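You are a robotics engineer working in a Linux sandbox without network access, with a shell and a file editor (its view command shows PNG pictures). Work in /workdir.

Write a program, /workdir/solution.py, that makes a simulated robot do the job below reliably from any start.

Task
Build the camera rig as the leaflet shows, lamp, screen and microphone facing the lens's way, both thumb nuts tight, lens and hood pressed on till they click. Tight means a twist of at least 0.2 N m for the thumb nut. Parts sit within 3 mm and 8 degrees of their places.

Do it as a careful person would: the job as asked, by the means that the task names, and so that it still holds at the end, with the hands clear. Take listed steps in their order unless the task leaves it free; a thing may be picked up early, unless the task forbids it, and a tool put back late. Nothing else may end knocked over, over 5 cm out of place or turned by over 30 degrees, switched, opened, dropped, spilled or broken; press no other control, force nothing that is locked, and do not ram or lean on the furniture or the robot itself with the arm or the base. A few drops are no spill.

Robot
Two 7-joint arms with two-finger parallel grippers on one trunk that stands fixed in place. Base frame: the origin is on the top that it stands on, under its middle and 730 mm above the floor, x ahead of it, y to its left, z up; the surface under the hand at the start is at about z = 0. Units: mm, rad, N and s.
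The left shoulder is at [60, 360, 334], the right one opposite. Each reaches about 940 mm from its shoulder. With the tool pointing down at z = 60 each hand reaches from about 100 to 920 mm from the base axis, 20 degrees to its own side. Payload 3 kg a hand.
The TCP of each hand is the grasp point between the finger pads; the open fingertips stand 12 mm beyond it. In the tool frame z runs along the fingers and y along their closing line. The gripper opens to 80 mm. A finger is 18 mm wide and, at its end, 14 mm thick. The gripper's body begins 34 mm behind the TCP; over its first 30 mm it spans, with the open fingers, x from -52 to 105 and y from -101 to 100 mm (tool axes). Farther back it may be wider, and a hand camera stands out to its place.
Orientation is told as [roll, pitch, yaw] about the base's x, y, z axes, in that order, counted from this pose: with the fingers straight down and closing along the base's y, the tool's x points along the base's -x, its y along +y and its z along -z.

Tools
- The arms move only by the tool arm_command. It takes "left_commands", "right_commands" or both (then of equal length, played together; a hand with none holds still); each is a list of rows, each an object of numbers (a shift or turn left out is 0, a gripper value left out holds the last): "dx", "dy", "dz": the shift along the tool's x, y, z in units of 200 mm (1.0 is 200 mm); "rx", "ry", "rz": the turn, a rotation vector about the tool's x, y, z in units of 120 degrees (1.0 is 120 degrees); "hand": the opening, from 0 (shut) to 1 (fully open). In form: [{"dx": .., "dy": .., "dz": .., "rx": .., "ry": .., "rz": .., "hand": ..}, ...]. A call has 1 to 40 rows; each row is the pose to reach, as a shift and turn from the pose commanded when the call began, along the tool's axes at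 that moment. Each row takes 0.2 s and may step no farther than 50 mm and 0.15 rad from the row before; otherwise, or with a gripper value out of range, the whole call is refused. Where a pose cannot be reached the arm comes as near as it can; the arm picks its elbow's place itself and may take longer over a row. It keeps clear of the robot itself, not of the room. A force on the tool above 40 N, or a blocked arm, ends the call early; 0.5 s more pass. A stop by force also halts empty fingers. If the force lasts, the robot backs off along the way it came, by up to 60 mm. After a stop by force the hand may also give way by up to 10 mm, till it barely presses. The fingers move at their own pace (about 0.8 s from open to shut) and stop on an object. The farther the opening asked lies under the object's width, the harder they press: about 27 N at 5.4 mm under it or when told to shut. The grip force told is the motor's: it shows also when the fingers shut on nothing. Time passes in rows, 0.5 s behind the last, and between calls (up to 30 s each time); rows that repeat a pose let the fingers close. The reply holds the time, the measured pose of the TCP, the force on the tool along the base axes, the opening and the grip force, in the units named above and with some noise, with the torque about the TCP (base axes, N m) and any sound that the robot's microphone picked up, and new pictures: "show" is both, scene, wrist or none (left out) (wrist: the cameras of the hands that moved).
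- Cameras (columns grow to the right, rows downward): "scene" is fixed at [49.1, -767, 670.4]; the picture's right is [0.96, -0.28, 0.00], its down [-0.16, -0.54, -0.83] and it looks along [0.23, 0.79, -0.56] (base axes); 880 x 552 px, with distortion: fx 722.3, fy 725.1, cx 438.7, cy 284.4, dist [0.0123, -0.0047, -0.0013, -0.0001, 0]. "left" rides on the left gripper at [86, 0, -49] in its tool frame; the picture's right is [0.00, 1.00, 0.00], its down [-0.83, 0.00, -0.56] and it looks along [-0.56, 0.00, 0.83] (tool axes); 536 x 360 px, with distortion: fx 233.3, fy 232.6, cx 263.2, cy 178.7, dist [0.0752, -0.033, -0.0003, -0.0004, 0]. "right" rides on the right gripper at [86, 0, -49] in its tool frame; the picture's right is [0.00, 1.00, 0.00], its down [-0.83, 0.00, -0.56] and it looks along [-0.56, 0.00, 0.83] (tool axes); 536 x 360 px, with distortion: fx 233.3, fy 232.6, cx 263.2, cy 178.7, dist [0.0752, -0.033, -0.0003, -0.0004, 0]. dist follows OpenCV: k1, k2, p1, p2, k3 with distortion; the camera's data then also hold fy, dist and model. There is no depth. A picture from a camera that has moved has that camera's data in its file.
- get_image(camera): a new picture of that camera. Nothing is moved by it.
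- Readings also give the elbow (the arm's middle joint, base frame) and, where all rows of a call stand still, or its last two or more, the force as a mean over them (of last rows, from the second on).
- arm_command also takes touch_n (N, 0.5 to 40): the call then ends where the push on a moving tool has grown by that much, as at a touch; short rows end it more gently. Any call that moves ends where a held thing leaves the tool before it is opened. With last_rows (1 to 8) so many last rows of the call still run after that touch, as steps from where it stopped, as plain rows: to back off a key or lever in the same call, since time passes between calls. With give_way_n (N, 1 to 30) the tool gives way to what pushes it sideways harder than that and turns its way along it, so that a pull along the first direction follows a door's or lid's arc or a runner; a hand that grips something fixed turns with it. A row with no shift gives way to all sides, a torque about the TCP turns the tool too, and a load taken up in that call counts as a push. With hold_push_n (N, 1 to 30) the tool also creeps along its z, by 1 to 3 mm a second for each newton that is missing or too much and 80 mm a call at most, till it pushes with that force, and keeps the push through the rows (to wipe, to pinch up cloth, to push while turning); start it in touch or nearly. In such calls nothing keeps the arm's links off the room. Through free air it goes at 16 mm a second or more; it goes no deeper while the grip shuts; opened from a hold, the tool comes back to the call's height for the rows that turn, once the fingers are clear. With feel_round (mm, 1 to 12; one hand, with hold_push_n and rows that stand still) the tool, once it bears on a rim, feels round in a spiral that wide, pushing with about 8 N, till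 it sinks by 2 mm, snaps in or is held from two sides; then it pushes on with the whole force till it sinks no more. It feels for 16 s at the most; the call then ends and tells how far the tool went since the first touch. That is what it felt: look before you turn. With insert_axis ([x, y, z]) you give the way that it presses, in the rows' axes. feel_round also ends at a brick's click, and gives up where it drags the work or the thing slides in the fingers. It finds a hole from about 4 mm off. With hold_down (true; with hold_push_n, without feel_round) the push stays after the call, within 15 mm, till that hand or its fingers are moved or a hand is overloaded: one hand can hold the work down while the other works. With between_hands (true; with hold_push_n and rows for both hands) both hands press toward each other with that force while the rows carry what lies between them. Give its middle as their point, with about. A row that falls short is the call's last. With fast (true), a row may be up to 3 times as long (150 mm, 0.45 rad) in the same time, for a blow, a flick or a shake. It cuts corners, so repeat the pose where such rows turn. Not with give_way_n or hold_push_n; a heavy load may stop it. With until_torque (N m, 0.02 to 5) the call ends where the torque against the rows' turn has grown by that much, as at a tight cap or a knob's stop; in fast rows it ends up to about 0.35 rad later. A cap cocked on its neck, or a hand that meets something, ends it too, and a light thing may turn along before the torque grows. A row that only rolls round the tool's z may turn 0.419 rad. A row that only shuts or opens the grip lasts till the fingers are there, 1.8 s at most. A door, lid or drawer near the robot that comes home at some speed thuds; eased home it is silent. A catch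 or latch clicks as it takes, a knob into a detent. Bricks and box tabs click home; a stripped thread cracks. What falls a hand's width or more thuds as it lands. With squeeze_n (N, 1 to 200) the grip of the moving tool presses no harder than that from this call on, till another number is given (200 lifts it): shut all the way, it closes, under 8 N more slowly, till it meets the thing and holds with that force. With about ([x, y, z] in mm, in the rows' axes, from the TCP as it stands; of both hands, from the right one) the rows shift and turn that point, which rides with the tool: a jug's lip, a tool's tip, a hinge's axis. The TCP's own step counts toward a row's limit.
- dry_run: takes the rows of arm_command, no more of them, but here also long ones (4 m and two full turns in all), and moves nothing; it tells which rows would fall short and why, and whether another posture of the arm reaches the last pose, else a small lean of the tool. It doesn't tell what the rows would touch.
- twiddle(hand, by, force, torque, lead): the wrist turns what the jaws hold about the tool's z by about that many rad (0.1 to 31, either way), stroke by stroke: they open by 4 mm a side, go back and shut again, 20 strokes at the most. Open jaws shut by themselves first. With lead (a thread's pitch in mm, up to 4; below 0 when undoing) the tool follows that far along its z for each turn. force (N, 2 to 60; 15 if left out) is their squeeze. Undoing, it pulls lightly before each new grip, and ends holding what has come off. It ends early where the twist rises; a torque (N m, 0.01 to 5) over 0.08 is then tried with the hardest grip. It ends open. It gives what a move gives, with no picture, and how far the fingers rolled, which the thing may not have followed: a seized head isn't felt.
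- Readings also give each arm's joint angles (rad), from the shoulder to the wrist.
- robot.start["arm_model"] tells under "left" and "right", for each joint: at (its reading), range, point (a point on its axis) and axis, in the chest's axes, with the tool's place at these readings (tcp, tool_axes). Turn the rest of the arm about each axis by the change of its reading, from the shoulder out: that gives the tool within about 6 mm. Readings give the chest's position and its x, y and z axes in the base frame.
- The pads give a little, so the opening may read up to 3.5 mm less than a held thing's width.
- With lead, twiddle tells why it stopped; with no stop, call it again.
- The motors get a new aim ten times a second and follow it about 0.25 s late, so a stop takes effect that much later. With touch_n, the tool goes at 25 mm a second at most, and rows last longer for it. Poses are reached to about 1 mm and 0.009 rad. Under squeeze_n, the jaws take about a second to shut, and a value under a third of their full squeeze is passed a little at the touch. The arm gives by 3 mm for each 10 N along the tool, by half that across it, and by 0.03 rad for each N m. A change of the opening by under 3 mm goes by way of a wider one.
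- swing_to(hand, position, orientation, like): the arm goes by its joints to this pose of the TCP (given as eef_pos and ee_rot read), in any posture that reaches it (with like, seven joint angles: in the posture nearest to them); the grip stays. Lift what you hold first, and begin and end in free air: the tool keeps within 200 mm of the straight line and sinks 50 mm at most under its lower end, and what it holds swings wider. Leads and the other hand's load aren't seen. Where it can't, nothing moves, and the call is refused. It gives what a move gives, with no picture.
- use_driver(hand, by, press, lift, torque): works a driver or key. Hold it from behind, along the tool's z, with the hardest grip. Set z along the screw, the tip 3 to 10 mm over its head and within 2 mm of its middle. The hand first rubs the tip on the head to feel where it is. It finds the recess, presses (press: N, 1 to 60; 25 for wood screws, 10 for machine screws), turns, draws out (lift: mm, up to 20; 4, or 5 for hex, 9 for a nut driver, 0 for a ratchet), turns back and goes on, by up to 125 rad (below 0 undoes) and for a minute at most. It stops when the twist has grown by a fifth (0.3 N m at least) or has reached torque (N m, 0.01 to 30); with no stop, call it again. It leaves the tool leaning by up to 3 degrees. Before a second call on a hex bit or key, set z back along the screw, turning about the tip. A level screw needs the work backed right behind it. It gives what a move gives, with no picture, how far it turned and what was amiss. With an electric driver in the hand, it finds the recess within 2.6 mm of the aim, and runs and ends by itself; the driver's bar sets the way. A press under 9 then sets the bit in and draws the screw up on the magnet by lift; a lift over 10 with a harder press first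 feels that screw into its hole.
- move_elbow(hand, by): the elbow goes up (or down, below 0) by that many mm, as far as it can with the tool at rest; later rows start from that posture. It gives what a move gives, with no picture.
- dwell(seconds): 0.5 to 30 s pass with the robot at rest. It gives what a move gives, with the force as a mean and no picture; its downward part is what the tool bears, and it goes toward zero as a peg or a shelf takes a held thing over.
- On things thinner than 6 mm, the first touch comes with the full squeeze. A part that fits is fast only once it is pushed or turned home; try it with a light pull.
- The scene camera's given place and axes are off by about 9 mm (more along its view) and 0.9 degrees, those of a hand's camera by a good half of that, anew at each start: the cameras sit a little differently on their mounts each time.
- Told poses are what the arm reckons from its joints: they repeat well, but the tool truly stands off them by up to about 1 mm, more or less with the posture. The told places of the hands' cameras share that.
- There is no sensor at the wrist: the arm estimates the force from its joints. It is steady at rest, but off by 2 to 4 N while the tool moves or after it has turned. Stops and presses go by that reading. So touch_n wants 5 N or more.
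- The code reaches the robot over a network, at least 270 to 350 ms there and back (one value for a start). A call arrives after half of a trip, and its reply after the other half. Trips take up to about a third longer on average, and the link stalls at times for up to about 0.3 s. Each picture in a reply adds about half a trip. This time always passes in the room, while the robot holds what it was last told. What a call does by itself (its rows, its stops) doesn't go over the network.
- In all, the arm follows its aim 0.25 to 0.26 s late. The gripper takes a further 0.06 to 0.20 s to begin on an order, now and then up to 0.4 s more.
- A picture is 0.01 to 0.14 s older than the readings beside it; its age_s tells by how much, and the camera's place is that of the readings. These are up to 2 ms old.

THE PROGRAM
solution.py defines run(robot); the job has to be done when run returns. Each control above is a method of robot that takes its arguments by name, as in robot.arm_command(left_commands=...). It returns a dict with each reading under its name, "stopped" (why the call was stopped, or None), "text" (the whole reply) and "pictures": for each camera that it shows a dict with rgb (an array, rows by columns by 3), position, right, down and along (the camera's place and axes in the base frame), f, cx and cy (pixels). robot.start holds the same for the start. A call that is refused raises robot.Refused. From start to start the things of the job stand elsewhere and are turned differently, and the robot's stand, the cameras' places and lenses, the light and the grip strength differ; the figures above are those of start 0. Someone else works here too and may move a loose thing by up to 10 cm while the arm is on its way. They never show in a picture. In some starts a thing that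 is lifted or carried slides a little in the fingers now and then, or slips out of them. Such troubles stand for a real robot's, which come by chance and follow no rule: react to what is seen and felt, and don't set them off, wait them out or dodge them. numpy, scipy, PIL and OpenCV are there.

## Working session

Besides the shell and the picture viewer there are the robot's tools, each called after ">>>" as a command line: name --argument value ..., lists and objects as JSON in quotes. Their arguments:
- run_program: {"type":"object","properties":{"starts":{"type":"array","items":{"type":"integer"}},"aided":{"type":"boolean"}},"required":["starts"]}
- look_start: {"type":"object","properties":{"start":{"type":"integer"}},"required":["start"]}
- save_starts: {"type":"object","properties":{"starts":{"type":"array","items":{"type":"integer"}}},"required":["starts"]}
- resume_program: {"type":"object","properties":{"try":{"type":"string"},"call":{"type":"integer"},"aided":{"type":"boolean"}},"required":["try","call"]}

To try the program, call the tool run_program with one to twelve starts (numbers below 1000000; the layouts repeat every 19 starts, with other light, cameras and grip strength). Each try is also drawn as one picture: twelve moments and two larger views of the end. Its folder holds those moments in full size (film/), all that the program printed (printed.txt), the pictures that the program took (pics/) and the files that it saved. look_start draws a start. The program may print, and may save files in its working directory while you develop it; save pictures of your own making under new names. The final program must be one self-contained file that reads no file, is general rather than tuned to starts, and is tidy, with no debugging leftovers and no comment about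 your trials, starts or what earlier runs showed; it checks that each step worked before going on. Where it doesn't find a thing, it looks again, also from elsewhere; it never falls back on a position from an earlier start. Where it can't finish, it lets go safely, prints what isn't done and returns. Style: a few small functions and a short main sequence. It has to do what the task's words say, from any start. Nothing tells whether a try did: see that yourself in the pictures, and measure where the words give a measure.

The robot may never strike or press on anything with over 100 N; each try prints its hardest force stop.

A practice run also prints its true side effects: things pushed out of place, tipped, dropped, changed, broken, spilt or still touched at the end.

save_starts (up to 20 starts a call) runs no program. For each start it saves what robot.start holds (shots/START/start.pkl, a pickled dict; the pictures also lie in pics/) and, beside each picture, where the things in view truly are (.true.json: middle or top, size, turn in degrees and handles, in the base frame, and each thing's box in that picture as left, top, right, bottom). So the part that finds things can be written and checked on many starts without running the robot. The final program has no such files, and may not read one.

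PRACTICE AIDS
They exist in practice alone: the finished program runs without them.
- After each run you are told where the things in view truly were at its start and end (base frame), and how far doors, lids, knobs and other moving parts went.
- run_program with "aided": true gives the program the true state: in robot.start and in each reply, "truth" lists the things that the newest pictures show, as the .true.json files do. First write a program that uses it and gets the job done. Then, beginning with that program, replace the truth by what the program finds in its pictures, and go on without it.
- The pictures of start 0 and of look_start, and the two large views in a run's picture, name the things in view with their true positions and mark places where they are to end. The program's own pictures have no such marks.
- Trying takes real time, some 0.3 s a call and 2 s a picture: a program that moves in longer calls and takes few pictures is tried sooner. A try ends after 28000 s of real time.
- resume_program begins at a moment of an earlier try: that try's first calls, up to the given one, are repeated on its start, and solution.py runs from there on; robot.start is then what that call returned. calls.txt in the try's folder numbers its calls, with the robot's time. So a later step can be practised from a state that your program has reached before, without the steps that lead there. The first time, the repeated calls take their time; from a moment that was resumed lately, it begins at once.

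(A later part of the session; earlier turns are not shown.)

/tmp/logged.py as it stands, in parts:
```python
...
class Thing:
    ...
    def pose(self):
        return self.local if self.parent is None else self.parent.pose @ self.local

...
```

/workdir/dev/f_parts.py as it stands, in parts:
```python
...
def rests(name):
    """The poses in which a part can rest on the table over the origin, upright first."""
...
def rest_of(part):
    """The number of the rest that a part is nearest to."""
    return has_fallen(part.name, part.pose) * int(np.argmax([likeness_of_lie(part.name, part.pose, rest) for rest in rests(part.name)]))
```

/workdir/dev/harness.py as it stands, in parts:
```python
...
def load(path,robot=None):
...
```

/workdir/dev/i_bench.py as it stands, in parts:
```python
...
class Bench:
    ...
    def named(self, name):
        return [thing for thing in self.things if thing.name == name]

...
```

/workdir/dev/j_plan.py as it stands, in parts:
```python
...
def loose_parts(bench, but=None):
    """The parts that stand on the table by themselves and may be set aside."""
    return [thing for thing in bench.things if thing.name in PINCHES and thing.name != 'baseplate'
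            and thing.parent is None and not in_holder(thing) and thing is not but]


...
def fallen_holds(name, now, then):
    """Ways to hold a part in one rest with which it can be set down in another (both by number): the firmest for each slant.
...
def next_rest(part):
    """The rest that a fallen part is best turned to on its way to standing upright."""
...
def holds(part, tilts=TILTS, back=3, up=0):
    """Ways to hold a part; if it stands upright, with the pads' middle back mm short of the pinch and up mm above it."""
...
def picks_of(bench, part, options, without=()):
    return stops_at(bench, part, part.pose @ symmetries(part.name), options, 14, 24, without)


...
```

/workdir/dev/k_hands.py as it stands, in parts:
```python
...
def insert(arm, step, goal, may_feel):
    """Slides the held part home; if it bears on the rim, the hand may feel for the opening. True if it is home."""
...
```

```bash
cd /workdir; grep -n -B8 -A4 "force" runs/028_start56/calls.log | cut -c1-260 | head -60; cat dev/d_motion.py
```

```text
98-84 t214 swing_to {'hand': 'left', 'position': [602.7, 438.86, 108.72]} -> [602.7 438.8 109.1] F[-0.4 -0.3 -3.5] M[ 0.05 -0.28 -0.02] o39.8 g33.9  
99-85 t216 swing_to {'hand': 'left', 'position': [526.26, 465.97, 53.2]} -> [526.1 466.1  52.5] F[-2.6  2.8 -1.8] M[-0.37 -0.25 -0.03] o39.8 g33.7  
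100-86 t218 swing_to {'hand': 'left', 'position': [554.72, 341.12, 129.0]} -> [554.8 340.9 129. ] F[-2.8  2.2 -4.3] M[-0.45 -0.2  -0.04] o39.8 g33.6  
101-87 t220 swing_to {'hand': 'left', 'position': [554.72, 341.12, 59.0]} -> [554.8 340.7  58.6] F[-3.1  2.6 -2. ] M[-0.12 -0.16 -0.05] o39.8 g34.3  
102-88 get_image {'camera': 'left'}
103-      # grip 1 [0.97, 0.91] [1.07 0.05 0.26]
104-89 t222 arm_command {'left_commands': 1} -> [554.7 340.7  58.9] F[-2.9  2.7 -2. ] M[-0.14 -0.13 -0.04] o39.8 g34.2  
105-90 t223 arm_command {'left_commands': 4, 'touch_n': 9} -> [555.1 341.1  42. ] F[ 0.7 -0.1 -0.9] M[-0.08 -0.03  0.09] o39.8 g34.0  
106:91 t226 arm_command {'left_commands': 11, 'touch_n': 6} -> [554.5 340.6  34.8] F[-0.8  0.9 -0.4] M[-0.19 -0.03 -0.05] o39.8 g34.2 stopped in row 11 (left hand): the force on the tool changed by as much as was asked; the commanded pose now lies on the row's
107-      # put down [ 1.4 -0.3  0.4 -0.3  0.   0.1]
108-92 t228 arm_command {'left_commands': 1} -> [554.6 340.6  34.8] F[-0.7  1.1 -1.3] M[-0.16 -0.04 -0.02] o53.8 g0.2  
109-93 t229 arm_command {'left_commands': 4} -> [554.9 392.7  57.3] F[-0.7 -0.8 -2.8] M[-0.2   0.03 -0.1 ] o53.8 g0.1  
110-94 get_image {'camera': 'left'}
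--
123-      # opening 39.80 40.00
124-102 t253 arm_command {'left_commands': 3} -> [553.4 343.3  61.2] F[-0.5  1.4 -2. ] M[-0.12 -0.02 -0.15] o39.8 g33.9  
125-103 t255 swing_to {'hand': 'left', 'position': [556.79, 372.0, 60.41]} -> [556.7 372.3  60.6] F[ 0.6 -0.9  0.1] M[0.42 0.05 0.  ] o39.8 g34.6  
126-104 t257 swing_to {'hand': 'left', 'position': [557.32, 418.81, 61.66]} -> [557.4 419.1  61.4] F[ 4.  -0.4  0.4] M[0.59 0.61 0.14] o39.8 g33.6  
127-105 get_image {'camera': 'left'}
128-      # grip 1 [1.02, 0.93] [ 0.67  0.31 -0.76]
129-106 t259 arm_command {'left_commands': 1} -> [557.3 419.   61.7] F[ 4.3 -1.3 -0.3] M[0.65 0.7  0.12] o39.8 g34.2  
130-107 t261 arm_command {'left_commands': 4, 'touch_n': 9} -> [556.2 419.   43.7] F[-1.6  1.1  1.3] M[-0.06 -0.22 -0.17] o39.8 g34.1  
131:108 t264 arm_command {'left_commands': 11, 'touch_n': 6} -> [556.3 419.3  37.7] F[ 1.5  1.  -0.3] M[-0.1   0.17  0.2 ] o39.8 g33.6 stopped in row 10 (left hand): the force on the tool changed by as much as was asked; the commanded pose now lies on the row'
132-      # put down [-0.4 -0.3  0.3 -0.1 -0.1 -0.2]
133-109 t265 arm_command {'left_commands': 1} -> [556.3 419.3  37.7] F[ 1.5  1.1 -0.9] M[-0.12  0.15  0.2 ] o53.8 g0.0  
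134-110 t267 arm_command {'left_commands': 4} -> [566.5 413.   92.6] F[ 0.5  0.3 -2.2] M[-0.03  0.09  0.16] o53.8 g0.1  
135-111 get_image {'camera': 'left'}
--
157-127 t303 swing_to {'hand': 'right', 'position': [525.39, -90.27, 355.64]} -> [525.1 -89.6 355.4] F[-3.8 -1.5 -0.4] M[ 0.04 -0.43  0.01] o80.0 g0.2  
158-128 t305 swing_to {'hand': 'right', 'position': [255.09, 283.0, 93.28]} -> [255.4 282.9  92.9] F[-2.2  2.4  3. ] M[-0.28 -0.29  0.1 ] o80.0 g0.2  
159-129 get_image {'camera': 'right'}
160-130 t308 swing_to {'hand': 'right', 'position': [526.67, -92.25, 355.24]} -> [526.9 -92.6 355.2] F[-1.9  2.1 -0.5] M[-0.17 -0.09 -0.13] o80.0 g0.2  
161-131 t310 swing_to {'hand': 'right', 'position': [330.0, -430.0, 480.0]} -> [ 330.1 -430.3  480.1] F[-1.8 -0.6 -0.3] M[ 0.06 -0.09 -0.12] o80.0 g0.0  
162-      # grip 2 [0.96, 0.91] [ 0.48 -0.01 -0.2 ]
163-132 t312 arm_command {'left_commands': 1} -> [281.5 422.1  52.2] F[-4.6  6.1 -4.2] M[-0.43  0.13  0.27] o9.4 g33.5  
164-133 t313 arm_command {'left_commands': 4, 'touch_n': 9} -> [281.1 422.   35.2] F[ 0.3 -0.3  1.3] M[ 0.13 -0.18 -0.09] o9.4 g34.0  
165:134 t316 arm_command {'left_commands': 12, 'touch_n': 6} -> [282.1 421.8  28.2] F[-0.1  0.  -0.2] M[-0.01  0.17  0.1 ] o9.4 g33.5 stopped in row 11 (left hand): the force on the tool changed by as much as was asked; the commanded pose now lies on the row's
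166-      # put down [-0.7  0.5 -1.   0.2 -0.  -0.2]
167-135 t318 arm_command {'left_commands': 1} -> [282.  421.8  28.1] F[-0.3 -0.4 -0.2] M[0.   0.12 0.04] o23.4 g0.0  
168-136 t319 arm_command {'left_commands': 4} -> [323.5 446.   55.9] F[-0.6 -0.5 -1.8] M[-0.1   0.19 -0.05] o23.4 g0.1  
169-137 get_image {'camera': 'left'}
--
196-158 t361 arm_command {'right_commands': 2} -> [397.2  54.3  63.8] F[-0.8 -0.8  1.9] M[-0.25  1.07  0.01] o31.5 g34.0  
197-159 t362 arm_command {'right_commands': 2, 'touch_n': 9} -> [396.8  54.   57. ] F[ 0.6  2.1 -2.4] M[-0.14  0.04 -0.15] o31.5 g33.9  
198-160 get_image {'camera': 'right'}
199-      # rig [0.78 0.89] base [ 0.3 -0.2 -0.3  0.  -0.  -0. ] mount [ 0.   0.1  0.1 -0.   0.   0. ] [ 0.5 -0.  -0.2  0.1 -0.7 -0. ]
200-      # off [ 0.  -0.2  1.1  0.8 -0.1  0.1]
201-161 t364 arm_command {'right_commands': 1, 'touch_n': 9} -> [396.3  53.7  56.1] F[-0.5  0.6  0.2] M[ 0.08 -0.02 -0.01] o31.5 g33.9  
202-162 t367 arm_command {'right_commands': 10, 'touch_n': 6} -> [395.8  53.7  46.9] F[-2.5 -2.4 -2.3] M[ 0.01 -0.15  0.17] o31.5 g34.0  
203-      # push 3 [-0.2  0.5  3.   0.1 -0.1  0. ]  
204:163 t370 arm_command {'right_commands': 13, 'touch_n': 12} -> [396.3  54.3  42.2] F[-0.1  0.3  0.3] M[-0.03  0.13 -0.22] o31.5 g34.2 stopped in row 11 (right hand): the force on the tool changed by as much as was asked; the commanded pose now lies on the r
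205-      # push -9 [ 0.4 -0.1 -1.7  0.  -0.2  0. ] TOUCH 
206-164 t372 arm_command {'right_commands': 1} -> [396.3  54.3  42.2] F[0.2 0.6 0.6] M[-0.03  0.11 -0.22] o39.4 g0.0  
207-165 t374 arm_command {'right_commands': 4} -> [354.9  50.5  79.3] F[ 0.   0.7 -0.3] M[-0.04  0.02 -0.21] o39.4 g0.0  
208-166 get_image {'camera': 'right'}
--
257-200 t454 swing_to {'hand': 'left', 'position': [419.88, 459.08, 65.42]} -> [419.9 458.7  65.7] F[-0.5  0.7 -3.2] M[-0.3   0.09 -0.13] o59.8 g33.9  
258-201 t456 swing_to {'hand': 'left', 'position': [345.15, 442.8, 94.62]} -> [345.  443.3  94.9] F[-2.4  1.8 -3.8] M[-0.48  0.09 -0.14] o59.8 g34.6  
259-202 t458 swing_to {'hand': 'left', 'position': [279.51, 420.83, 133.26]} -> [279.5 420.9 133.4] F[-6.5  5.4 -4.2] M[-0.71  0.09  0.29] o59.8 g34.6  
260-203 t459 swing_to {'hand': 'left', 'position': [279.51, 420.83, 63.26]} -> [279.7 420.8  63. ] F[-7.1  3.9 -3.2] M[-0.72 -0.06  0.12] o59.8 g34.1  
from c_arm import *
# ---------------------------------------------------------------- obstacles and moving

CAMERA_MOUNT = frame((86, 0, -49), Rotation.from_matrix(np.array([[0, 1, 0], [-0.8274, 0, -0.5617], [-0.5617, 0, 0.8274]]).T).as_matrix())
FAR = 30.0


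class Mount:
    """Where a hand camera sits in its tool's frame."""
    local = seat = CAMERA_MOUNT


class Obstacles:
    """Surface points of things, flat bounds (normal, offset) and spheres of the robot."""

    def __init__(self, points, bounds, spheres):
        self.tree, self.bounds, self.spheres = cKDTree(points, leafsize=32, balanced_tree=False), bounds, spheres

    def room(self, centres, radii):
        """Least gap (FAR at most) between each set of spheres and the things and bounds."""
        gaps = (centres @ self.bounds[:, :3].T - self.bounds[:, 3]).min(-1) - radii
        for pick in (radii < 10, (radii >= 10) & (radii < 40), radii >= 40):
            if pick.any():
                found = self.tree.query(centres[:, pick], distance_upper_bound=radii[pick].max() + FAR)[0]
                gaps[:, pick] = np.minimum(gaps[:, pick], found - radii[pick])
        return np.minimum(gaps.min(1), FAR)

    def hand_room(self, poses, shape):
        return self.room(apply(poses, shape[:, :3]), shape[:, 3])

    def arm_rooms(self, chain, q, shape):
        """Gaps of the hand and of the links from the things, and of the arm from the rest of the robot, with some extra berth."""
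        T, links = chain.link_balls(q)
        gaps = [self.hand_room(T, shape), self.room(links[:, 3:, :3], links[0, 3:, 3]) - 12]
        rough = np.concatenate([links, np.c_[apply(T, WIDE_HAND[:, :3]), np.tile(WIDE_HAND[:, 3:], (len(q), 1, 1))]], 1)
        for own, others, berth in ((rough[:, 3:], self.spheres[None], 22), (rough[:, 12:], chain.trunk_balls()[None], 8), (rough[:, 12:], links[:, :4], -20)):
            apart = np.linalg.norm(own[:, :, None, :3] - others[:, None, :, :3], axis=-1) - own[:, :, None, 3] - others[:, None, :, 3]
            gaps.append(apart.min((1, 2)) - berth)
        return np.stack(gaps, 1)

    def arm_room(self, chain, q, shape):
        return self.arm_rooms(chain, q, shape).min(1)


def between(A, B, step, degrees):
    """Poses along the straight way from A (left out) to B."""
    v = gap(A, B)
    n = int(np.ceil(max(np.linalg.norm(v[:3]) / step, np.linalg.norm(v[3:]) / degrees, 1e-6)))
    return [A @ nudge(v * i / n) for i in range(1, n + 1)]


def find_path(chain, start, goal, clear):
    """Postures that lead from start to goal by straight joint moves, all passing clear(); None if there are none."""
    def free(a, b):
        steps = span(0, 1, 0.03 / max(np.abs(b - a).max(), 0.03))
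        return all(clear(a + s[:, None] * (b - a)).all() for s in (steps[::4], steps))

    def shortened(way):
        k = next(k for k in range(len(way) - 1, 0, -1) if k == 1 or free(way[0], way[k]))
        return [way[k]] + (shortened(way[k:]) if k + 1 < len(way) else [])

    if free(start, goal):
        return [goal]
    trees = [[start]], [[goal]]
    for k in range(500):
        near, far = trees[k % 2], trees[1 - k % 2]
        way, rise = (near[0], 70 * (1 + k // 2) * Z) if k < 8 else (near[RNG.integers(len(near))], RNG.normal(50 * Z, 60))
        q = chain.solve(moved(chain.forward(way[-1][None])[0], rise), way[-1][None], 6)[0][0]
        if k >= 8 and k % 4 > 1:
            q = np.clip(q + 0.3 * (far[RNG.integers(len(far))][-1] - q) + RNG.normal(0, 0.2, 7), *(chain.limits + [0.1, -0.1]).T)
        if chain.slack(q) > 0.05 and clear(q[None])[0] and free(way[-1], q):
            near.append(way + [q])
            for other in sorted(far, key=lambda other: np.abs(other[-1] - q).max() - chain.forward(other[-1][None])[0][0, 2, 3] / 200)[:3]:
                if free(q, other[-1]):
                    return shortened((near[-1] + other[::-1])[::1 - 2 * (k % 2)])
    return None


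class Arm:
    """One arm with its gripper and camera."""

    def __init__(self, robot, side):
        self.robot, self.side, self.chain = robot, side, Chain(robot.start, side)
        self.mount, self.outward = Mount(), 1 if side == 'left' else -1
        self.held, self.hold, self.grip, self.load = None, None, None, np.zeros((0, 4))
        self.way_back, self.shunned, self.short = [], [], False
        self.read(robot.start)
        self.aim = self.pose

    def read(self, reply):
        self.reply = reply
        value = lambda name: np.array(reply[f'{self.side}_{name}'], float)
        self.pose = frame(value('eef_pos'), Rotation.from_euler('xyz', value('ee_rot')).as_matrix()) @ TOOL_DOWN
        self.q, self.force, self.torque = value('joint angles'), value('force'), value('wrist_torque')
        self.opening = float(value('opening'))
        return reply

    def is_empty(self):
        """Whether the fingers have shut on nothing, since what they held has slipped out."""
        return self.opening < 0.3 * self.hold.width

    def shape(self):
        return np.vstack([hand_balls(self.opening), self.load])

    def spheres(self, snug=False):
        """Cover of the whole arm: wide for the other one to avoid, or snug to mask it in pictures."""
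        hand = hand_balls(self.opening) + [0, 0, 0, 1.5] if snug else np.vstack([WIDE_HAND, self.load[::10] + [0, 0, 0, 10]])
        return np.vstack([self.chain.trunk_balls(), self.chain.link_balls(self.q[None])[1][0], carried(hand, self.pose)])

    def follow(self, poses, opening=None, **options):
        """Plays the poses as rows of one call."""
        rows = []
        for T in poses:
            v = gap(self.aim, T) / [200, 200, 200, 120, 120, 120]
            rows.append(dict(zip(('dx', 'dy', 'dz', 'rx', 'ry', 'rz'), v.tolist())))
            if opening is not None:
                rows[-1]['hand'] = float(np.clip(opening / 80, 0, 1))
        reply = self.read(self.robot.arm_command(**{self.side + '_commands': rows}, **options))
        self.short = 'out of reach' in reply['text']
        log('SHORT') if self.short else None  # dev
        self.aim = self.pose if reply['stopped'] or self.short else poses[-1]
        return reply

    def move(self, *goals, step=30, **options):
        """Goes straight from goal to goal."""
        poses = [pose for a, b in zip((self.aim, *goals), goals) for pose in between(a, b, step, 7)]
        for i in range(0, len(poses), 36):
            reply = self.follow(poses[i:i + 36], **options)
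            if reply['stopped'] or self.short:
                break
        return reply

    def gets_to(self, *goals, **options):
        """Whether a move gets there. A touch counts when it is felt twice, since the force reading jumps as the joints start."""
        stopped = self.move(*goals, **options)['stopped']
        if stopped and 'touch_n' in options:
            stopped = self.move(goals[-1], **options)['stopped']
        return not stopped and np.abs(gap(self.pose, goals[-1])).max() < 4

    def reach(self, *goals, **options):
        if not self.gets_to(*goals, **options):
            self.shunned += self.shunned[-1:] * self.short
            raise Trouble(f'the {self.side} hand cannot get to its place')

    def roll(self, angle, step, **options):
        """Turns the tool about its z by so many rad."""
        return self.follow([self.aim @ turn(Z, np.degrees(a)) for a in span(0, angle, step)[1:]] or [self.aim], **options)

    def ease_to(self, goal):
        """A small correction, which stops at a touch."""
        if np.abs(gap(self.aim, goal)).max() > 30:
            raise Trouble(f'the {self.side} hand is far from its place')
        self.reach(goal, step=4, touch_n=9)

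    def back_out(self):
        way, self.way_back = self.way_back, []
        if way and not self.gets_to(*way, step=20) and self.short:
            for goal in way:
                self.swing(self.chain.solve(goal[None], self.q[None], 12, 0.1)[0][0])

    def twiddle(self, **options):
        reply = self.read(self.robot.twiddle(hand=self.side, **options))
        self.aim = self.pose
        return reply

    def set_opening(self, opening):
        return self.follow([self.aim], opening)

    def swing(self, end):
        """Makes a straight joint move, in pieces so short that the arm has no cause to take a way of its own, as it would to keep a load level."""
        start, shares = self.q, span(0, 1, 0.1)[:, None]
        T = self.chain.forward(start + shares * (end - start))[0]
        chord = T[0] + shares[..., None] * (T[-1] - T[0])
        tipped = np.linalg.norm(unit(chord[:, 2, :3]) - T[:, 2, :3], axis=1).max() if self.held else 0
        if tipped > 0.07 or np.linalg.norm(T - chord, axis=1)[:, 3].max() > 120 or T[:, 2, 3].min() < chord[:, 2, 3].min() - 30:
            self.swing((start + end) / 2)
            return self.swing(end)
        angles = Rotation.from_matrix((T[-1] @ TOOL_DOWN)[:3, :3]).as_euler('xyz')
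        try:
            stopped = self.read(self.robot.swing_to(hand=self.side, position=T[-1, :3, 3].tolist(), orientation=angles.tolist(), like=end.tolist()))['stopped']
            self.aim = self.pose if stopped else T[-1]
        except self.robot.Refused:
            stopped = self.move(*T[1:])['stopped']
        elbows = self.chain.forward(np.array([self.q, end]))[1][:, 3]
        if stopped or np.abs(gap(self.pose, T[-1])).max() > 4 or np.linalg.norm(elbows[0] - elbows[1]) > 60:
            raise Trouble(f'the {self.side} arm does not get through')

    def postures(self, goals, obstacles, shape, margin):
        """For each goal the best clear posture and its cost (infinite where there is none)."""
        seeds = np.concatenate([self.chain.seeds(goals), np.tile(self.q, (len(goals), 1, 1))], 1)
        q, ok = self.chain.solve(np.repeat(goals, seeds.shape[1], 0), seeds.reshape(-1, 7), 18, 0.5)
        slack, room = self.chain.slack(q), np.full(len(q), -np.inf)
        ok &= slack > 0.06
        if ok.any():
            room[ok] = obstacles.arm_room(self.chain, q[ok], shape)
        cost = 0.25 * np.abs(q - self.q).max(1) + 3 * np.maximum(0, 0.5 - slack) + 0.3 * np.abs(q[:, 2]) + np.maximum(0, 0.9 - q[:, 3])
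        cost = np.where(room > margin, cost + np.maximum(0, 6 - room) / 10, np.inf).reshape(len(goals), -1)
        best = cost.argmin(1)
        return q.reshape(len(goals), -1, 7)[np.arange(len(goals)), best], cost.min(1)

    def travel(self, q, obstacles):
        """Goes to a posture on a clear way; False if there is none."""
        shape = self.shape()
        if obstacles.hand_room(self.pose[None], shape)[0] < -1:
            self.move(self.aim @ shift(z=-45), step=5, touch_n=15)
        ends = np.array([self.q, q])
        tight = obstacles.arm_rooms(self.chain, ends, shape) - 1.5

        def clear(margin):
            least = lambda qs: np.minimum(margin, (tight + 3 * margin * np.abs(qs[:, None] - ends).max(2)[..., None]).min(1))
            return lambda qs: (obstacles.arm_rooms(self.chain, qs, shape) > least(qs)).all(1)

        path = find_path(self.chain, self.q, q, clear(14)) or find_path(self.chain, self.q, q, clear(6))
        for waypoint in path or ():
            self.swing(waypoint)
        return path is not None
```

```bash
cd /workdir; cat dev/c_arm.py; cat dev/f_parts.py; ls runs/028_start54/*.pkl runs/028_start48/*.pkl
```

```text
from a_geometry import *
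# ---------------------------------------------------------------- the arm's shape and kinematics


def balls(xs, ys, zs, radius):
    centres = grid(np.atleast_1d(xs), np.atleast_1d(ys), np.atleast_1d(zs))
    return np.c_[centres, np.full(len(centres), radius)]


def carried(spheres, pose):
    return np.c_[apply(pose, spheres[:, :3]), spheres[:, 3]]


HAND_BALLS = np.vstack([
    balls((-10, 10), span(-94, 94, 10), -42, 8.5), balls(0, span(-84, 84, 14), (-56, -74), 20),
    balls(0, span(-82, 82, 16), -96, 24), balls(0, 0, (-95, -110), 36), balls(0, 0, (-135, -165), 50),
    balls(0, (-50, -72, -92), -118, 14), balls(45, 45, -135, 32),
    balls(-41, (-7, 7), (-53, -63, -73), 13.5), balls(92, 0, -63, 22),
    *[balls(x, 0, -92 + 0.44 * (x - 30), 8) for x in span(30, 80, 8)]])
# A rough cover with the berth that the robot keeps between its hand and itself.
WIDE_HAND = np.vstack([balls(0, span(-82, 82, 41), -62, 42), balls(0, (-24, 24), -6, 32), balls((-38, 92), 0, -63, 36), balls(12, 12, -135, 62)])
FINGER_BALLS = np.vstack([
    balls((-6, 0, 6), (3.5, 10.5), (8.5, 3, -3), 3.7), balls((-5, 0, 5), 13, -10, 5),
    balls((-5, 5), 16, -17, 6.5), balls((-4, 4), 19, (-25, -32), 8)])


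def hand_balls(opening):
    """Spheres (x, y, z, radius) that cover the gripper, in the tool frame."""
    finger = FINGER_BALLS + [0, opening / 2, 0, 0]
    return np.vstack([HAND_BALLS, finger, finger * [1, -1, 1, 1]])


class Chain:
    """Forward and inverse kinematics of one arm, for many postures at once."""

    def __init__(self, start, side):
        model = start['arm_model'][side]
        chest = frame(start['chest position'], np.array(start['chest axes']).T)
        self.at, self.limits = np.array(model['at']), np.array(model['range'])
        self.points = apply(chest, np.array(model['point']))
        self.axes = unit(np.array(model['axis']) @ chest[:3, :3].T)
        self.tool = chest @ frame(model['tcp'], Rotation.from_matrix(np.array(model['tool_axes']).T).as_matrix())
        self.cross = np.array([np.cross(np.eye(3), axis) for axis in self.axes])

    def forward(self, q):
        """Tool poses, joint places and joint axes."""
        R, t, places, axes = np.eye(3)[None].repeat(len(q), 0), np.zeros((len(q), 3)), [], []
        for point, axis, K, angle in zip(self.points, self.axes, self.cross, (q - self.at).T[..., None, None]):
            places.append(R @ point + t)
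            axes.append(R @ axis)
            R = R @ (np.eye(3) + np.sin(angle) * K + (1 - np.cos(angle)) * (K @ K))
            t = places[-1] - R @ point
        T = np.eye(4)[None].repeat(len(q), 0)
        T[:, :3, :3], T[:, :3, 3] = R, t
        return T @ self.tool, np.stack(places, 1), np.stack(axes, 1)

    def slack(self, q):
        return np.minimum(q - self.limits[:, 0], self.limits[:, 1] - q).min(-1)

    def solve(self, goals, q, rounds=12, relax=0.0):
        """Postures near q for the goals, and whether they reach; relax draws them off the joint limits."""
        middle, half = self.limits.mean(1), np.ptp(self.limits, axis=1) / 2
        for left in range(rounds, -1, -1):
            T, places, axes = self.forward(q)
            twist = Rotation.from_matrix(goals[..., :3, :3] @ T[:, :3, :3].transpose(0, 2, 1)).as_rotvec()
            error = np.c_[(goals[..., :3, 3] - T[:, :3, 3]) / 300, twist]
            if not left:
                return q, np.linalg.norm(error, axis=1) < 0.003
            Jt = np.concatenate([np.cross(axes, T[:, None, :3, 3] - places) / 300, axes], 2)
            J = Jt.transpose(0, 2, 1)
            u = (q - middle) / half
            pull = -relax * (left > 3) * (u ** 7 + [0, 0, 0.4, 0, 0.1, 0, 0] * u)
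            rest = error[..., None] - J @ pull[..., None]
            step = (Jt @ np.linalg.solve(J @ Jt + 1e-3 * np.eye(6), rest))[..., 0] + pull
            step /= np.maximum(1, np.abs(step).max(1) / 0.5)[:, None]
            q = np.clip(q + step, self.limits[:, 0] + 0.03, self.limits[:, 1] - 0.03)

    def seeds(self, goals):
        """Elbow-up postures that face the goals: three elbow leans and two wrist turns for each."""
        out = goals[:, :3, 3] - 150 * goals[:, :3, 2] - self.points[0]
        bearing, sign = np.arctan2(out[:, 1], out[:, 0]), self.axes[0, 2]
        yaw = np.arctan2(-goals[:, 0, 1], goals[:, 1, 1])
        roll = (sign * (bearing - yaw) + 0.785 + np.pi) % (2 * np.pi) - np.pi - 0.785
        rolls = (np.clip(roll, -3.4, 1.8), np.clip(roll - 2 * np.pi * np.sign(roll + 0.785), -3.4, 1.8))
        one = np.ones(len(goals))
        return np.stack([np.stack([sign * bearing - lean, -0.2 * one, lean * one, 2.3 * one, 0 * one, one, r], 1)
                         for lean in (0, -0.8, 0.8) for r in rolls], 1)

    def link_balls(self, q):
        """Tool poses and spheres that cover the shoulder, upper arm, forearm and wrist."""
        T, P, A = self.forward(q)
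        along = unit(P[:, 5] - P[:, 3])
        down = T[:, :3, 2]
        wrist = P[:, 6] - 107 * down
        spheres = [(P[:, 1] + s * A[:, 1], 66) for s in (-74, 0, 74)]
        spheres += [(P[:, 1] + s * (P[:, 2] - P[:, 1]), 68) for s in (0.3, 0.55, 0.8)]
        spheres += [(P[:, 3] + s * A[:, 3], 66) for s in (-55, 0, 55)]
        spheres += [(P[:, 5] - s * np.sign((along * A[:, 4]).sum(1))[:, None] * A[:, 4], 66) for s in (300, 235, 170)]
        spheres += [(P[:, 5] - s * along + t * A[:, 5], 60) for s in (0, 85) for t in (-65, 0, 65)]
        spheres += [(wrist, 56), (wrist - 40 * down, 52)]
        return T, np.stack([np.c_[c, np.full(len(q), r)] for c, r in spheres], 1)

    def trunk_balls(self):
        x, y, _ = self.points[0]
        return np.vstack([balls(x, y, (25, 70), 80), balls(x, y, (120, 160, 200), 66), balls(x, y, 260, 90), balls((x - 90, x - 45), (y - 40, y + 40), 25, 66)])
from e_vision import *
# ---------------------------------------------------------------- the parts: origin under the middle, front towards -y

FORWARD = turn(X, 90)


def peg(x, y, z, colour, at=(0, 0)):
    sides = (at[0] - x, at[0] + x), (at[1] - y, at[1] + y)
    return block(*sides, (z[0], z[1] - 1.5), colour, 0), block(*sides, (z[1] - 1.5, z[1]), colour, 0, 1)


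def chamfered(x, y, height, colour):
    return block(x, y, (3.6, height), colour, 0.3), block(x, y, (-3.6, 0), colour, 0, 1.8).placed(turn(X, 180))


def disc(radius, z, colour, at=np.eye(4)):
    return cylinder(radius, (z - 0.1, z + 0.05), colour, 0, at)


def patch(x, y, z, colour):
    return block(x, y, (z - 0.1, z + 0.05), colour, 0)


SHAPES = {
    'baseplate': Shape(
        block(100, 60, (0, 14), 'slate', 1.5), *peg(17.5, 5.7, (14, 22), 'steel', (0, -25)),
        *[cylinder(4, (14, 119), 'steel', 0.8, shift(x, -25)) for x in (-76, 76)],
        *[block((-79.8, -10.2), y, (14, 26), 'black', 0) for y in ((15.2, 19.6), (52.4, 56.8))],
        *[block(x, (19.6, 52.4), (14, 26), 'black', 0) for x in ((-79.8, -75.4), (-14.6, -10.2))],
        block((46, 64), (29, 47), (14, 125), 'steel', 1), *peg(6, 4.5, (125, 137), 'steel', (55, 38))),
    'power bank': Shape(*chamfered(30.2, 16, 40, 'beige')),
    'release plate': Shape(block(35, 20, (0, 12), 'red', 1), block(15.8, 4.8, (12, 21), 'steel', 0.5)),
    'camera': Shape(
        block(55, 23, (0, 64.3), 'black', 3), block(18, 20.7, (64.3, 78.3), 'black', 0, 4.8),
        cylinder(24.5, (23, 30), 'steel', 0, shift(z=33.2) @ FORWARD), disc(19.1, 30, 'black', shift(z=33.2) @ FORWARD),
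        patch((-49.25, -30.75), 15.25, 64.3, 'hole'), patch((38.7, 41.3), 12.3, 64.3, 'hole'),
        *[patch(x, 14.7, 64.3, 'blue') for x in ((35.8, 38.3), (41.7, 44.2))]),
    'memory card': Shape(block(1.1, 12, (0, 32), 'blue', 0.2), step=2),
    'battery': Shape(block(9, 15, (0, 42), 'green', 1)),
    'side grip': Shape(cylinder(13.9, (0, 91), 'brown', 0), disc(4.25, 91, 'hole')),
    'bridge bar': Shape(block(92, 18, (0, 8), 'steel', 0.5), *[disc(4.5, 8, 'hole', shift(x)) for x in (-76, 76)],
                        *peg(6, 4.5, (8, 20), 'black', (-24, 0)), *peg(4.5, 6, (8, 20), 'blue', (34, 0))),
    'thumb nut': Shape(cylinder(13.5, (4, 14), 'gold', 0), cylinder(7.5, (0, 4), 'gold', 0), disc(4.1, 14, 'hole')),
    'lens': Shape(cylinder(18.7, (0, 7), 'steel', 0), cylinder(24, (7, 44), 'black', 0), cylinder(24.1, (38, 40.5), 'blue', 0),
                  cylinder(21, (44, 52.2), 'black', 0.5), disc(17, 52.2, 'glass')),
    'hood': Shape(cylinder(25.3, (0, 8), 'black', 0), cylinder(26.8, (8, 22), 'black', 0), disc(23.2, 22, 'open')),
    'shock mount': Shape(block(10, 12, (0, 22), 'blue', 2), *peg(4.5, 6, (22, 34), 'black')),
    'lamp': Shape(block(28, 11, (0, 52), 'white', 1), block(22, (-11.05, -10.9), (8, 48), 'leds', 0),
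                  *[block(x, (-17.3, -11), (0, 40), 'white') for x in ((-28, -23), (23, 28))]),
    'microphone': Shape(
        block(8.6, 8.8, (0, 18), 'black', 0.5), cylinder(9.5, (-35, 13), 'steel', 1, shift(z=25.5) @ FORWARD),
        cylinder(8.2, (13, 43), 'steel', 1.5, shift(z=25.5) @ FORWARD),
        *[cylinder(8.3, (y, y + 1.4), 'vents', 0, shift(z=25.5) @ FORWARD) for y in span(18, 38.8, 4.2)], step=2),
    'filter': Shape(block(25, 1.5, (0, 58), 'amber', 0.2)),
    'windscreen': Shape(cylinder(14.8, (0, 39), 'red', 9), cylinder(14.7, (0, 16), 'red', 0)),
    'monitor': Shape(block(42, 10, (0, 62), 'black', 2), block(38.5, (-10.05, -9.9), (14, 58), 'screen', 0),
                     block(26, (9.9, 10.05), (26.8, 53.2), 'vents', 0)),
}
HOLDERS = {'memory card': block(15, 20, (-5, 11), 'wood', 0.5), 'filter': block(32, 15, (-5, 12), 'wood', 0.5)}
ONE_WAY = ('baseplate', 'camera', 'bridge bar', 'lamp', 'microphone', 'monitor')
LOOKALIKES = {'shock mount': (0, 90), **dict.fromkeys(ONE_WAY, (0, 180))}
SPINS = np.array([turn(Z, yaw) for yaw in range(0, 360, 15)])


def symmetries(name):
    return SPINS[::1 if name in ROUND else 24 if name in ONE_WAY else 12]


def likeness_of_lie(name, pose, other):
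    """The cosine of the tilt between two poses of a part."""
    return ((pose @ symmetries(name))[:, 2, :3] @ other[2, :3]).max()


@functools.lru_cache
def rests(name):
    """The poses in which a part can rest on the table over the origin, upright first."""
    points, found = SHAPES[name].points, [np.eye(4)]
    for axis in (X, Y):
        poses = np.array([turn(axis, angle) for angle in range(360)]) @ shift(*-points.mean(0))
        heights = -(poses[:, 2, :3] @ points.T).min(1) - poses[:, 2, 3]
        for k in np.flatnonzero(heights == ndimage.minimum_filter1d(heights, 19, mode='wrap')):
            if all(likeness_of_lie(name, poses[k], rest) < 0.98 for rest in found):
                found.append(moved(poses[k], heights[k] * Z))
    return found


def has_fallen(name, pose):
    """Whether a part is not upright, unless it points forward from the rig."""
    return pose[2, 2] < 0.98 and (name not in ('lens', 'hood', 'windscreen') or apply(pose, SHAPES[name].points)[:, 2].min() < 28)


def rest_of(part):
    """The number of the rest that a part is nearest to."""
    return has_fallen(part.name, part.pose) * int(np.argmax([likeness_of_lie(part.name, part.pose, rest) for rest in rests(part.name)]))
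runs/028_start48/ck_0049_0.pkl
runs/028_start48/ck_0049_explored.pkl
runs/028_start48/ck_0085_found.pkl
runs/028_start48/ck_0098_hover.pkl
runs/028_start48/ck_0103_1.pkl
runs/028_start48/ck_0123_hover.pkl
runs/028_start48/ck_0129_2.pkl
runs/028_start48/ck_0152_found.pkl
runs/028_start48/ck_0170_hover.pkl
runs/028_start48/ck_0176_3.pkl
runs/028_start48/ck_0193_found.pkl
runs/028_start48/ck_0234_found.pkl
runs/028_start48/ck_0235_end.pkl
runs/028_start54/ck_0049_0.pkl
runs/028_start54/ck_0049_explored.pkl
runs/028_start54/ck_0065_hover.pkl
runs/028_start54/ck_0070_1.pkl
runs/028_start54/ck_0095_hover.pkl
runs/028_start54/ck_0101_2.pkl
runs/028_start54/ck_0130_found.pkl
runs/028_start54/ck_0272_end.pkl
```

```bash
cd /workdir; grep -n -B12 -A8 "40 N\|above\|too high\|force rose" runs/028_start56/calls.log runs/028_start48/calls.log | cut -c1-330 | head -70; grep -n "#####\|=====\|!!!!!\|>>>>>" runs/028_start48/calls.log | tail -20
```

```text
runs/028_start56/calls.log-587-464 t1052 arm_command {'right_commands': 4} -> [298.3 303.2  75.1] F[-1.1  0.9 -1.5] M[-0.13 -0.24 -0.19] o16.6 g0.0  
runs/028_start56/calls.log-588-465 get_image {'camera': 'right'}
runs/028_start56/calls.log-589-      # close-up memory card [1.27] [-0.63  0.   -0.  ]
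runs/028_start56/calls.log-590-      # ##### turn over memory card 1 0 8 117 True
runs/028_start56/calls.log-591-      # ===== pick memory card left w2.2000000000000006 tilt -42 cost 3.1
runs/028_start56/calls.log-592-466 t1056 arm_command {'left_commands': 1} -> [329.8 429.6 479.8] F[-2.2 -1.  -1.8] M[-0.15 -0.38 -0.18] o15.9 g0.1  
runs/028_start56/calls.log-593-467 t1059 swing_to {'hand': 'right', 'position': [551.29, -88.67, 354.04]} -> [550.9 -88.9 354.1] F[ 0.5 -1.9 -1.1] M[ 0.19  0.04 -0.25] o16.6 g0.2  
runs/028_start56/calls.log-594-468 t1062 swing_to {'hand': 'right', 'position': [330.0, -430.0, 480.0]} -> [ 329.3 -429.8  480.4] F[ 1.7  0.5 -0.1] M[ 0.29 -0.02 -0.37] o16.6 g0.0  
runs/028_start56/calls.log-595-469 t1064 swing_to {'hand': 'left', 'position': [298.67, 408.79, 51.72]} -> [298.6 408.6  52. ] F[-4.4  1.5 -2.5] M[-0.86 -0.72  0.04] o15.9 g0.1  
runs/028_start56/calls.log-596-470 t1066 arm_command {'left_commands': 1} -> [298.8 408.5  52.1] F[-4.5  1.8 -2.9] M[-0.91 -0.79  0.04] o15.9 g0.1  
runs/028_start56/calls.log-597-471 get_image {'camera': 'left'}
runs/028_start56/calls.log-598-      # close-up memory card [1.09] [ 0.82  0.   -0.  ]
runs/028_start56/calls.log:599:472 t1070 arm_command {'left_commands': 12, 'touch_n': 9} -> [298.1 367.2  14.8] F[-1.  -0.3 -0.1] M[0.02 0.12 0.02] o15.9 g0.0 stopped in row 12 (left hand): the force on the tool passed its limit at 40 N (the readings are from after the stop); the commanded pose is now the measured one {'stops so
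runs/028_start56/calls.log:600:473 t1071 arm_command {'left_commands': 1, 'touch_n': 9} -> [298.3 367.1  14.8] F[-0.5  2.   3.1] M[ 0.02 -0.03  0.  ] o15.9 g0.2  {'stops so far': '1, the hardest at 40 N'}
runs/028_start56/calls.log:601:474 t1072 arm_command {'left_commands': 1} -> [298.2 365.9  14.8] F[-0.8  0.5 -0.3] M[-0.13 -0.08  0.1 ] o1.2 g34.4  {'stops so far': '1, the hardest at 40 N'}
runs/028_start56/calls.log-602-      # opening 1.20 2.20
runs/028_start56/calls.log:603:475 t1074 arm_command {'left_commands': 3} -> [297.4 366.3  37.9] F[-1.4  0.4 -1.2] M[-0.06 -0.13  0.04] o1.2 g34.0  {'stops so far': '1, the hardest at 40 N'}
runs/028_start56/calls.log:604:476 t1075 swing_to {'hand': 'left', 'position': [297.4, 366.43, 107.96]} -> [298.  366.3 107.6] F[-1.1  0.  -1.8] M[-0.13 -0.05  0.12] o1.2 g33.9  {'stops so far': '1, the hardest at 40 N'}
runs/028_start56/calls.log:605:477 t1077 swing_to {'hand': 'left', 'position': [378.16, 387.64, 103.52]} -> [378.  387.5 103.7] F[-0.7 -1.8  0.2] M[ 0.24 -0.28  0.22] o1.2 g34.1  {'stops so far': '1, the hardest at 40 N'}
runs/028_start56/calls.log:606:478 t1079 swing_to {'hand': 'left', 'position': [460.05, 393.06, 94.36]} -> [460.4 393.1  94.1] F[ 3.1 -2.8  0.9] M[0.44 0.09 0.1 ] o1.2 g34.3  {'stops so far': '1, the hardest at 40 N'}
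runs/028_start56/calls.log:607:479 t1082 swing_to {'hand': 'left', 'position': [539.77, 384.34, 80.72]} -> [540.1 384.4  80. ] F[ 4.8 -4.   2.5] M[0.74 0.22 0.15] o1.2 g33.4  {'stops so far': '1, the hardest at 40 N'}
runs/028_start56/calls.log:608:480 t1084 swing_to {'hand': 'left', 'position': [613.89, 362.56, 64.0]} -> [613.7 362.6  63.4] F[ 6.2 -3.6  1.9] M[0.77 0.5  0.13] o1.2 g34.3  {'stops so far': '1, the hardest at 40 N'}
runs/028_start56/calls.log-609-481 get_image {'camera': 'left'}
runs/028_start56/calls.log-610-      # grip 1 [1.02, 1.05] [ 1.92 -2.82  2.78]
runs/028_start56/calls.log:611:482 t1088 swing_to {'hand': 'right', 'position': [614.79, -200.61, 410.94]} -> [ 614.  -201.3  410.9] F[ 1.   0.4 -2.4] M[ 0.02 -0.03 -0.52] o16.6 g0.1  {'stops so far': '1, the hardest at 40 N'}
runs/028_start56/calls.log:612:483 t1092 swing_to {'hand': 'right', 'position': [479.72, 276.13, 130.5]} -> [480.2 275.8 130.7] F[ 1.2 -1.3 -2.8] M[ 0.32 -0.23 -0.01] o16.6 g0.0  {'stops so far': '1, the hardest at 40 N'}
runs/028_start56/calls.log:613:484 t1093 swing_to {'hand': 'right', 'position': [472.78, 304.07, 66.96]} -> [473.5 303.7  67.5] F[ 0.2 -1.5 -1.4] M[ 0.19 -0.35 -0.16] o16.6 g0.0  {'stops so far': '1, the hardest at 40 N'}
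runs/028_start56/calls.log-614-485 get_image {'camera': 'right'}
runs/028_start56/calls.log:615:486 t1098 swing_to {'hand': 'right', 'position': [403.81, -172.13, 278.86]} -> [ 404.4 -171.7  279.4] F[ 0.5  1.5 -0.2] M[ 0.01  0.07 -0.56] o16.6 g0.1  {'stops so far': '1, the hardest at 40 N'}
runs/028_start56/calls.log:616:487 t1101 swing_to {'hand': 'right', 'position': [330.0, -430.0, 480.0]} -> [ 329.7 -430.   479.8] F[ 0.9  0.9 -2.3] M[ 0.09 -0.18 -0.4 ] o16.6 g0.0  {'stops so far': '1, the hardest at 40 N'}
runs/028_start56/calls.log-617-      # grip 2 [1.0, 0.93] [ 0.02 -0.15  0.25]
runs/028_start56/calls.log:618:488 t1102 arm_command {'left_commands': 1} -> [613.6 362.5  63.6] F[ 7.2 -5.3  2.6] M[0.89 0.55 0.03] o1.2 g34.0  {'stops so far': '1, the hardest at 40 N'}
runs/028_start56/calls.log:619:489 t1104 arm_command {'left_commands': 4, 'touch_n': 9} -> [614.  363.2  45.5] F[-0.5  0.9  0.7] M[-0.01 -0.1   0.04] o1.2 g34.3  {'stops so far': '1, the hardest at 40 N'}
runs/028_start56/calls.log:620:490 t1106 arm_command {'left_commands': 11, 'touch_n': 6} -> [614.6 363.6  40.4] F[-0.3 -0.7 -0.5] M[0.08 0.08 0.  ] o1.2 g34.2 stopped in row 9 (left hand): the force on the tool changed by as much as was asked; the commanded pose now lies on the row's line, as far along as the tool got {'stops so
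runs/028_start56/calls.log-621-      # put down [ 1.   0.3  1.2 -0.1 -0.1  0.1]
runs/028_start56/calls.log:622:491 t1108 arm_command {'left_commands': 1} -> [613.6 363.3  40.3] F[ 0.  -0.1 -0.6] M[ 0.06  0.09 -0.02] o16.2 g0.1  {'stops so far': '1, the hardest at 40 N'}
runs/028_start56/calls.log:623:492 t1109 arm_command {'left_commands': 4} -> [614.  400.3  81.9] F[ 0.  -0.5 -2.1] M[-0.03  0.04  0.01] o16.2 g0.1  {'stops so far': '1, the hardest at 40 N'}
runs/028_start56/calls.log-624-493 get_image {'camera': 'left'}
runs/028_start56/calls.log-625-      # close-up memory card [1.3] [ 0.18 -3.13 -0.73]
runs/028_start56/calls.log-626-      # ===== pick memory card left w2.2 tilt -0 cost 0.3
runs/028_start56/calls.log:627:494 t1112 arm_command {'left_commands': 1} -> [613.9 400.4  81.9] F[-0.1 -0.5 -2. ] M[-0.01  0.07  0.  ] o16.2 g0.2  {'stops so far': '1, the hardest at 40 N'}
runs/028_start56/calls.log:628:495 t1114 swing_to {'hand': 'left', 'position': [614.06, 357.18, 90.0]} -> [614.1 357.3  90.2] F[-1.2  3.7 -1. ] M[-0.26  0.2  -0.11] o16.2 g0.1  {'stops so far': '1, the hardest at 40 N'}
runs/028_start56/calls.log:629:496 t1115 arm_command {'left_commands': 1} -> [614.  357.3  90. ] F[-0.7  3.  -0.5] M[-0.16  0.24 -0.11] o16.2 g0.1  {'stops so far': '1, the hardest at 40 N'}
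runs/028_start56/calls.log-630-497 get_image {'camera': 'left'}
runs/028_start56/calls.log-631-      # close-up memory card [0.95] [0.29 5.93 0.7 ]
runs/028_start56/calls.log:632:498 t1119 arm_command {'left_commands': 12, 'touch_n': 9} -> [614.7 363.1  34.1] F[ 0.9 -0.1 -0.3] M[0.14 0.03 0.03] o16.2 g0.1  {'stops so far': '1, the hardest at 40 N'}
runs/028_start56/calls.log:633:499 t1120 arm_command {'left_commands': 1} -> [614.5 363.1  33.9] F[ 1.1  0.  -0.2] M[0.12 0.07 0.03] o1.2 g34.0  {'stops so far': '1, the hardest at 40 N'}
runs/028_start56/calls.log-634-      # opening 1.20 2.20
runs/028_start56/calls.log:635:500 t1122 arm_command {'left_commands': 3} -> [614.1 363.1  57.7] F[ 0.4 -1.  -2.6] M[ 0.17  0.03 -0.11] o1.2 g33.9  {'stops so far': '1, the hardest at 40 N'}
runs/028_start56/calls.log:636:501 t1124 swing_to {'hand': 'left', 'position': [554.72, 380.31, 58.0]} -> [554.7 380.   58. ] F[ 1.  -0.6 -1.1] M[0.19 0.14 0.  ] o1.2 g34.4  {'stops so far': '1, the hardest at 40 N'}
runs/028_start56/calls.log-637-502 get_image {'camera': 'left'}
runs/028_start56/calls.log-638-      # grip 1 [0.93, 0.93] [0.67 0.02 0.25]
runs/028_start56/calls.log:639:503 t1125 arm_command {'left_commands': 1} -> [554.6 380.1  57.8] F[ 1.1 -0.2 -1.3] M[ 0.16  0.13 -0.04] o1.2 g34.5  {'stops so far': '1, the hardest at 40 N'}
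runs/028_start56/calls.log:640:504 t1127 arm_command {'left_commands': 4, 'touch_n': 9} -> [554.3 381.3  40.1] F[-1.3 -0.8  1. ] M[ 0.11 -0.13  0.11] o1.2 g34.5  {'stops so far': '1, the hardest at 40 N'}
runs/028_start56/calls.log:641:505 t1130 arm_command {'left_commands': 12, 'touch_n': 6} -> [554.8 381.2  33.9] F[ 0.  -0.7  1.2] M[ 0.02 -0.06 -0.05] o1.2 g34.0 stopped in row 10 (left hand): the force on the tool changed by as much as was asked; the commanded pose now lies on the row's line, as far along as the tool got {'stop
runs/028_start56/calls.log-642-      # put down [-0.3 -0.1  0.   0.3 -0.1 -0.1]
runs/028_start56/calls.log:643:506 t1131 arm_command {'left_commands': 1} -> [554.7 381.2  33.9] F[ 0.1 -0.8  0.4] M[ 0.04 -0.08 -0.05] o16.2 g0.1  {'stops so far': '1, the hardest at 40 N'}
runs/028_start56/calls.log:644:507 t1133 arm_command {'left_commands': 4} -> [554.  380.8  90.2] F[ 0.1  0.6 -1. ] M[-0.22 -0.17 -0.08] o16.2 g0.0  {'stops so far': '1, the hardest at 40 N'}
runs/028_start56/calls.log-645-508 get_image {'camera': 'left'}
runs/028_start56/calls.log-646-      # close-up memory card [1.14] [0.17 1.2  0.32]
runs/028_start56/calls.log:647:509 t1137 swing_to {'hand': 'left', 'position': [330.0, 430.0, 480.0]} -> [329.5 430.  480.6] F[-4.2  0.6 -2.8] M[-0.44 -0.85 -0.35] o16.2 g0.0  {'stops so far': '1, the hardest at 40 N'}
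--
runs/028_start48/calls.log-276-      # put down [ 0.2  0.8  0.2  0.2  0.  -0.1]
runs/028_start48/calls.log-277-206 t456 arm_command {'left_commands': 1} -> [608.2 303.1  12.9] F[ 0.8 -0.4  0.1] M[0.16 0.07 0.14] o46.6 g0.1  
runs/028_start48/calls.log-278-207 t458 arm_command {'left_commands': 4} -> [608.1 303.5  68.6] F[ 0.1  0.6 -1.7] M[ 0.04 -0.11 -0.02] o46.6 g0.0  
runs/028_start48/calls.log-279-208 get_image {'camera': 'left'}
runs/028_start48/calls.log-280-      # close-up memory card [1.15] [0.73 0.   0.  ]
runs/028_start48/calls.log-281-      # ##### turn over memory card 1 0 8 107 True
runs/028_start48/calls.log-282-      # ===== pick memory card left w2.2000000000000006 tilt -42 cost 2.5
runs/028_start48/calls.log-283-209 t462 arm_command {'left_commands': 1} -> [608.1 303.4  68.4] F[ 0.   0.6 -1.3] M[ 0.07 -0.1   0.03] o16.6 g0.0  
96:      # ===== pick release plate right w32 tilt 36 cost 0.9
126:      # ===== pick power bank right w32 tilt 12 cost 0.4
165:      # ===== pick camera left w53 tilt 12 cost 0.4
183:      # >>>>> let fall camera table [609.83 299.04 136.63]
186:      # !!!!! the camera is not where it was
195:      # >>>>> found camera [627. 255.  39.] [0. 0. 1.] truth [([627.0, 255.0, 39.0], 90), ([236.0, 141.0, 21.0], 0), ([484.0, 116.0, 26.0], 0), ([628.0, -66.0, 133.0], 0)]
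196:      # ===== pick camera left w53 tilt 12 cost 0.5
233:      # ===== pick memory card left w2.2 tilt -0 cost 0.6
245:      # >>>>> let fall memory card table [614.67 300.04 134.3 ]
248:      # !!!!! the memory card is not where it was
257:      # >>>>> found memory card [636. 285.  12.] [ 0.  1. -0.] truth [([636.0, 284.0, 12.0], 90)]
258:      # ##### turn over memory card 1 0 8 107 False
259:      # ##### set aside memory card 107
260:      # ===== pick memory card left w32.0 tilt -0 cost 1.5
281:      # ##### turn over memory card 1 0 8 107 True
282:      # ===== pick memory card left w2.2000000000000006 tilt -42 cost 2.5
308:      # !!!!! the memory card is not where it was
317:      # >>>>> found memory card [595. 304.   1.] [-1. -0. -0.] truth [([595.0, 304.0, 1.0], 90)]
318:      # ##### turn over memory card 3 0 3 30 False
319:      # ##### set aside memory card 30
```

```bash
cd /workdir; cat > /tmp/c54.py <<'E'
import sys; sys.path.insert(0,'/workdir/dev')
from harness import *
from m_main import *
b=load('runs/028_start54/ck_0272_end.pkl')
p=b.named('camera')[0]
print(p.pose.round(2), rest_of(p))
for k,r in enumerate(rests('camera')): print(k, r[2,:3].round(2), [len(fallen_holds('camera',k,j)) for j in range(len(rests('camera')))])
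op=holds(p); print(len(op), [(round(h.width),round(h.cost,1)) for h in op])
print(len(picks_of(b,p,op)), len(picks_of(b,p,op,loose_parts(b,p))))
print(next_rest(p))
E
python3 /tmp/c54.py; grep -n "#####\|=====\|!!!!!\|>>>>>" runs/028_start54/calls.log | tail -30
```

```text
[[ -0.    -0.06   1.   556.05]
 [  0.     1.     0.06 326.33]
 [ -1.     0.    -0.    55.  ]
 [  0.     0.     0.     1.  ]] 4
0 [0. 0. 1.] [10, 0, 0, 3, 8, 7]
1 [0. 1. 0.] [0, 23, 0, 0, 4, 4]
2 [ 0.  0. -1.] [0, 0, 6, 3, 7, 7]
3 [ 0. -1. -0.] [0, 0, 1, 30, 6, 6]
4 [-1.  0.  0.] [8, 3, 3, 4, 13, 0]
5 [ 1.  0. -0.] [8, 3, 3, 3, 0, 13]
13 [(46, np.float64(3.3)), (53, np.float64(2.1)), (53, np.float64(1.6)), (53, np.float64(2.0)), (53, np.float64(2.3)), (64, np.float64(3.0)), (64, np.float64(3.1)), (46, np.float64(3.2)), (53, np.float64(1.9)), (53, np.float64(2.0)), (53, np.float64(2.4)), (64, np.float64(3.0)), (64, np.float64(3.1))]
0 0
0
50:      # ##### shut in []
51:      # ===== pick release plate right w32 tilt 48 cost 0.9
84:      # ===== pick power bank left w32 tilt -0 cost 0.4
129:      # ===== pick camera left w46 tilt -0 cost 1.4
143:      # >>>>> let fall camera rig [390.82  45.82 199.22]
146:      # !!!!! the camera is not where it was
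166:      # >>>>> found camera [298.  59.  34.] [-0.01  1.    0.01] truth [([299.0, 59.0, 34.0], 179), ([205.0, 239.0, 21.0], 0)]
167:      # ##### turn over camera 1 4 4 42 False
168:      # ##### set aside camera 42
169:      # ===== pick camera left w64.31500000000001 tilt -0 cost 1.4
194:      # ##### turn over camera 1 4 4 42 True
195:      # ===== pick camera left w64.33513513513509 tilt 0 cost 1.9
220:      # ##### turn over camera 4 0 8 282 False
221:      # ##### set aside camera 282
222:      # ##### set aside lens 0
223:      # ===== pick lens right w48 tilt -0 cost 0.6
246:      # ##### set aside lens 0
247:      # ===== pick lens right w48 tilt -0 cost 0.1
274:      # ##### set aside lens 0
275:      # ===== pick lens right w48 tilt -0 cost 0.1
302:      # ##### set aside lens 0
303:      # ===== pick lens right w48 tilt -0 cost 0.1
324:      # ##### set aside lens 0
325:      # ===== pick lens right w48 tilt -0 cost 0.1
346:      # ##### set aside lens 0
347:      # ===== pick lens right w48 tilt -0 cost 0.1
```

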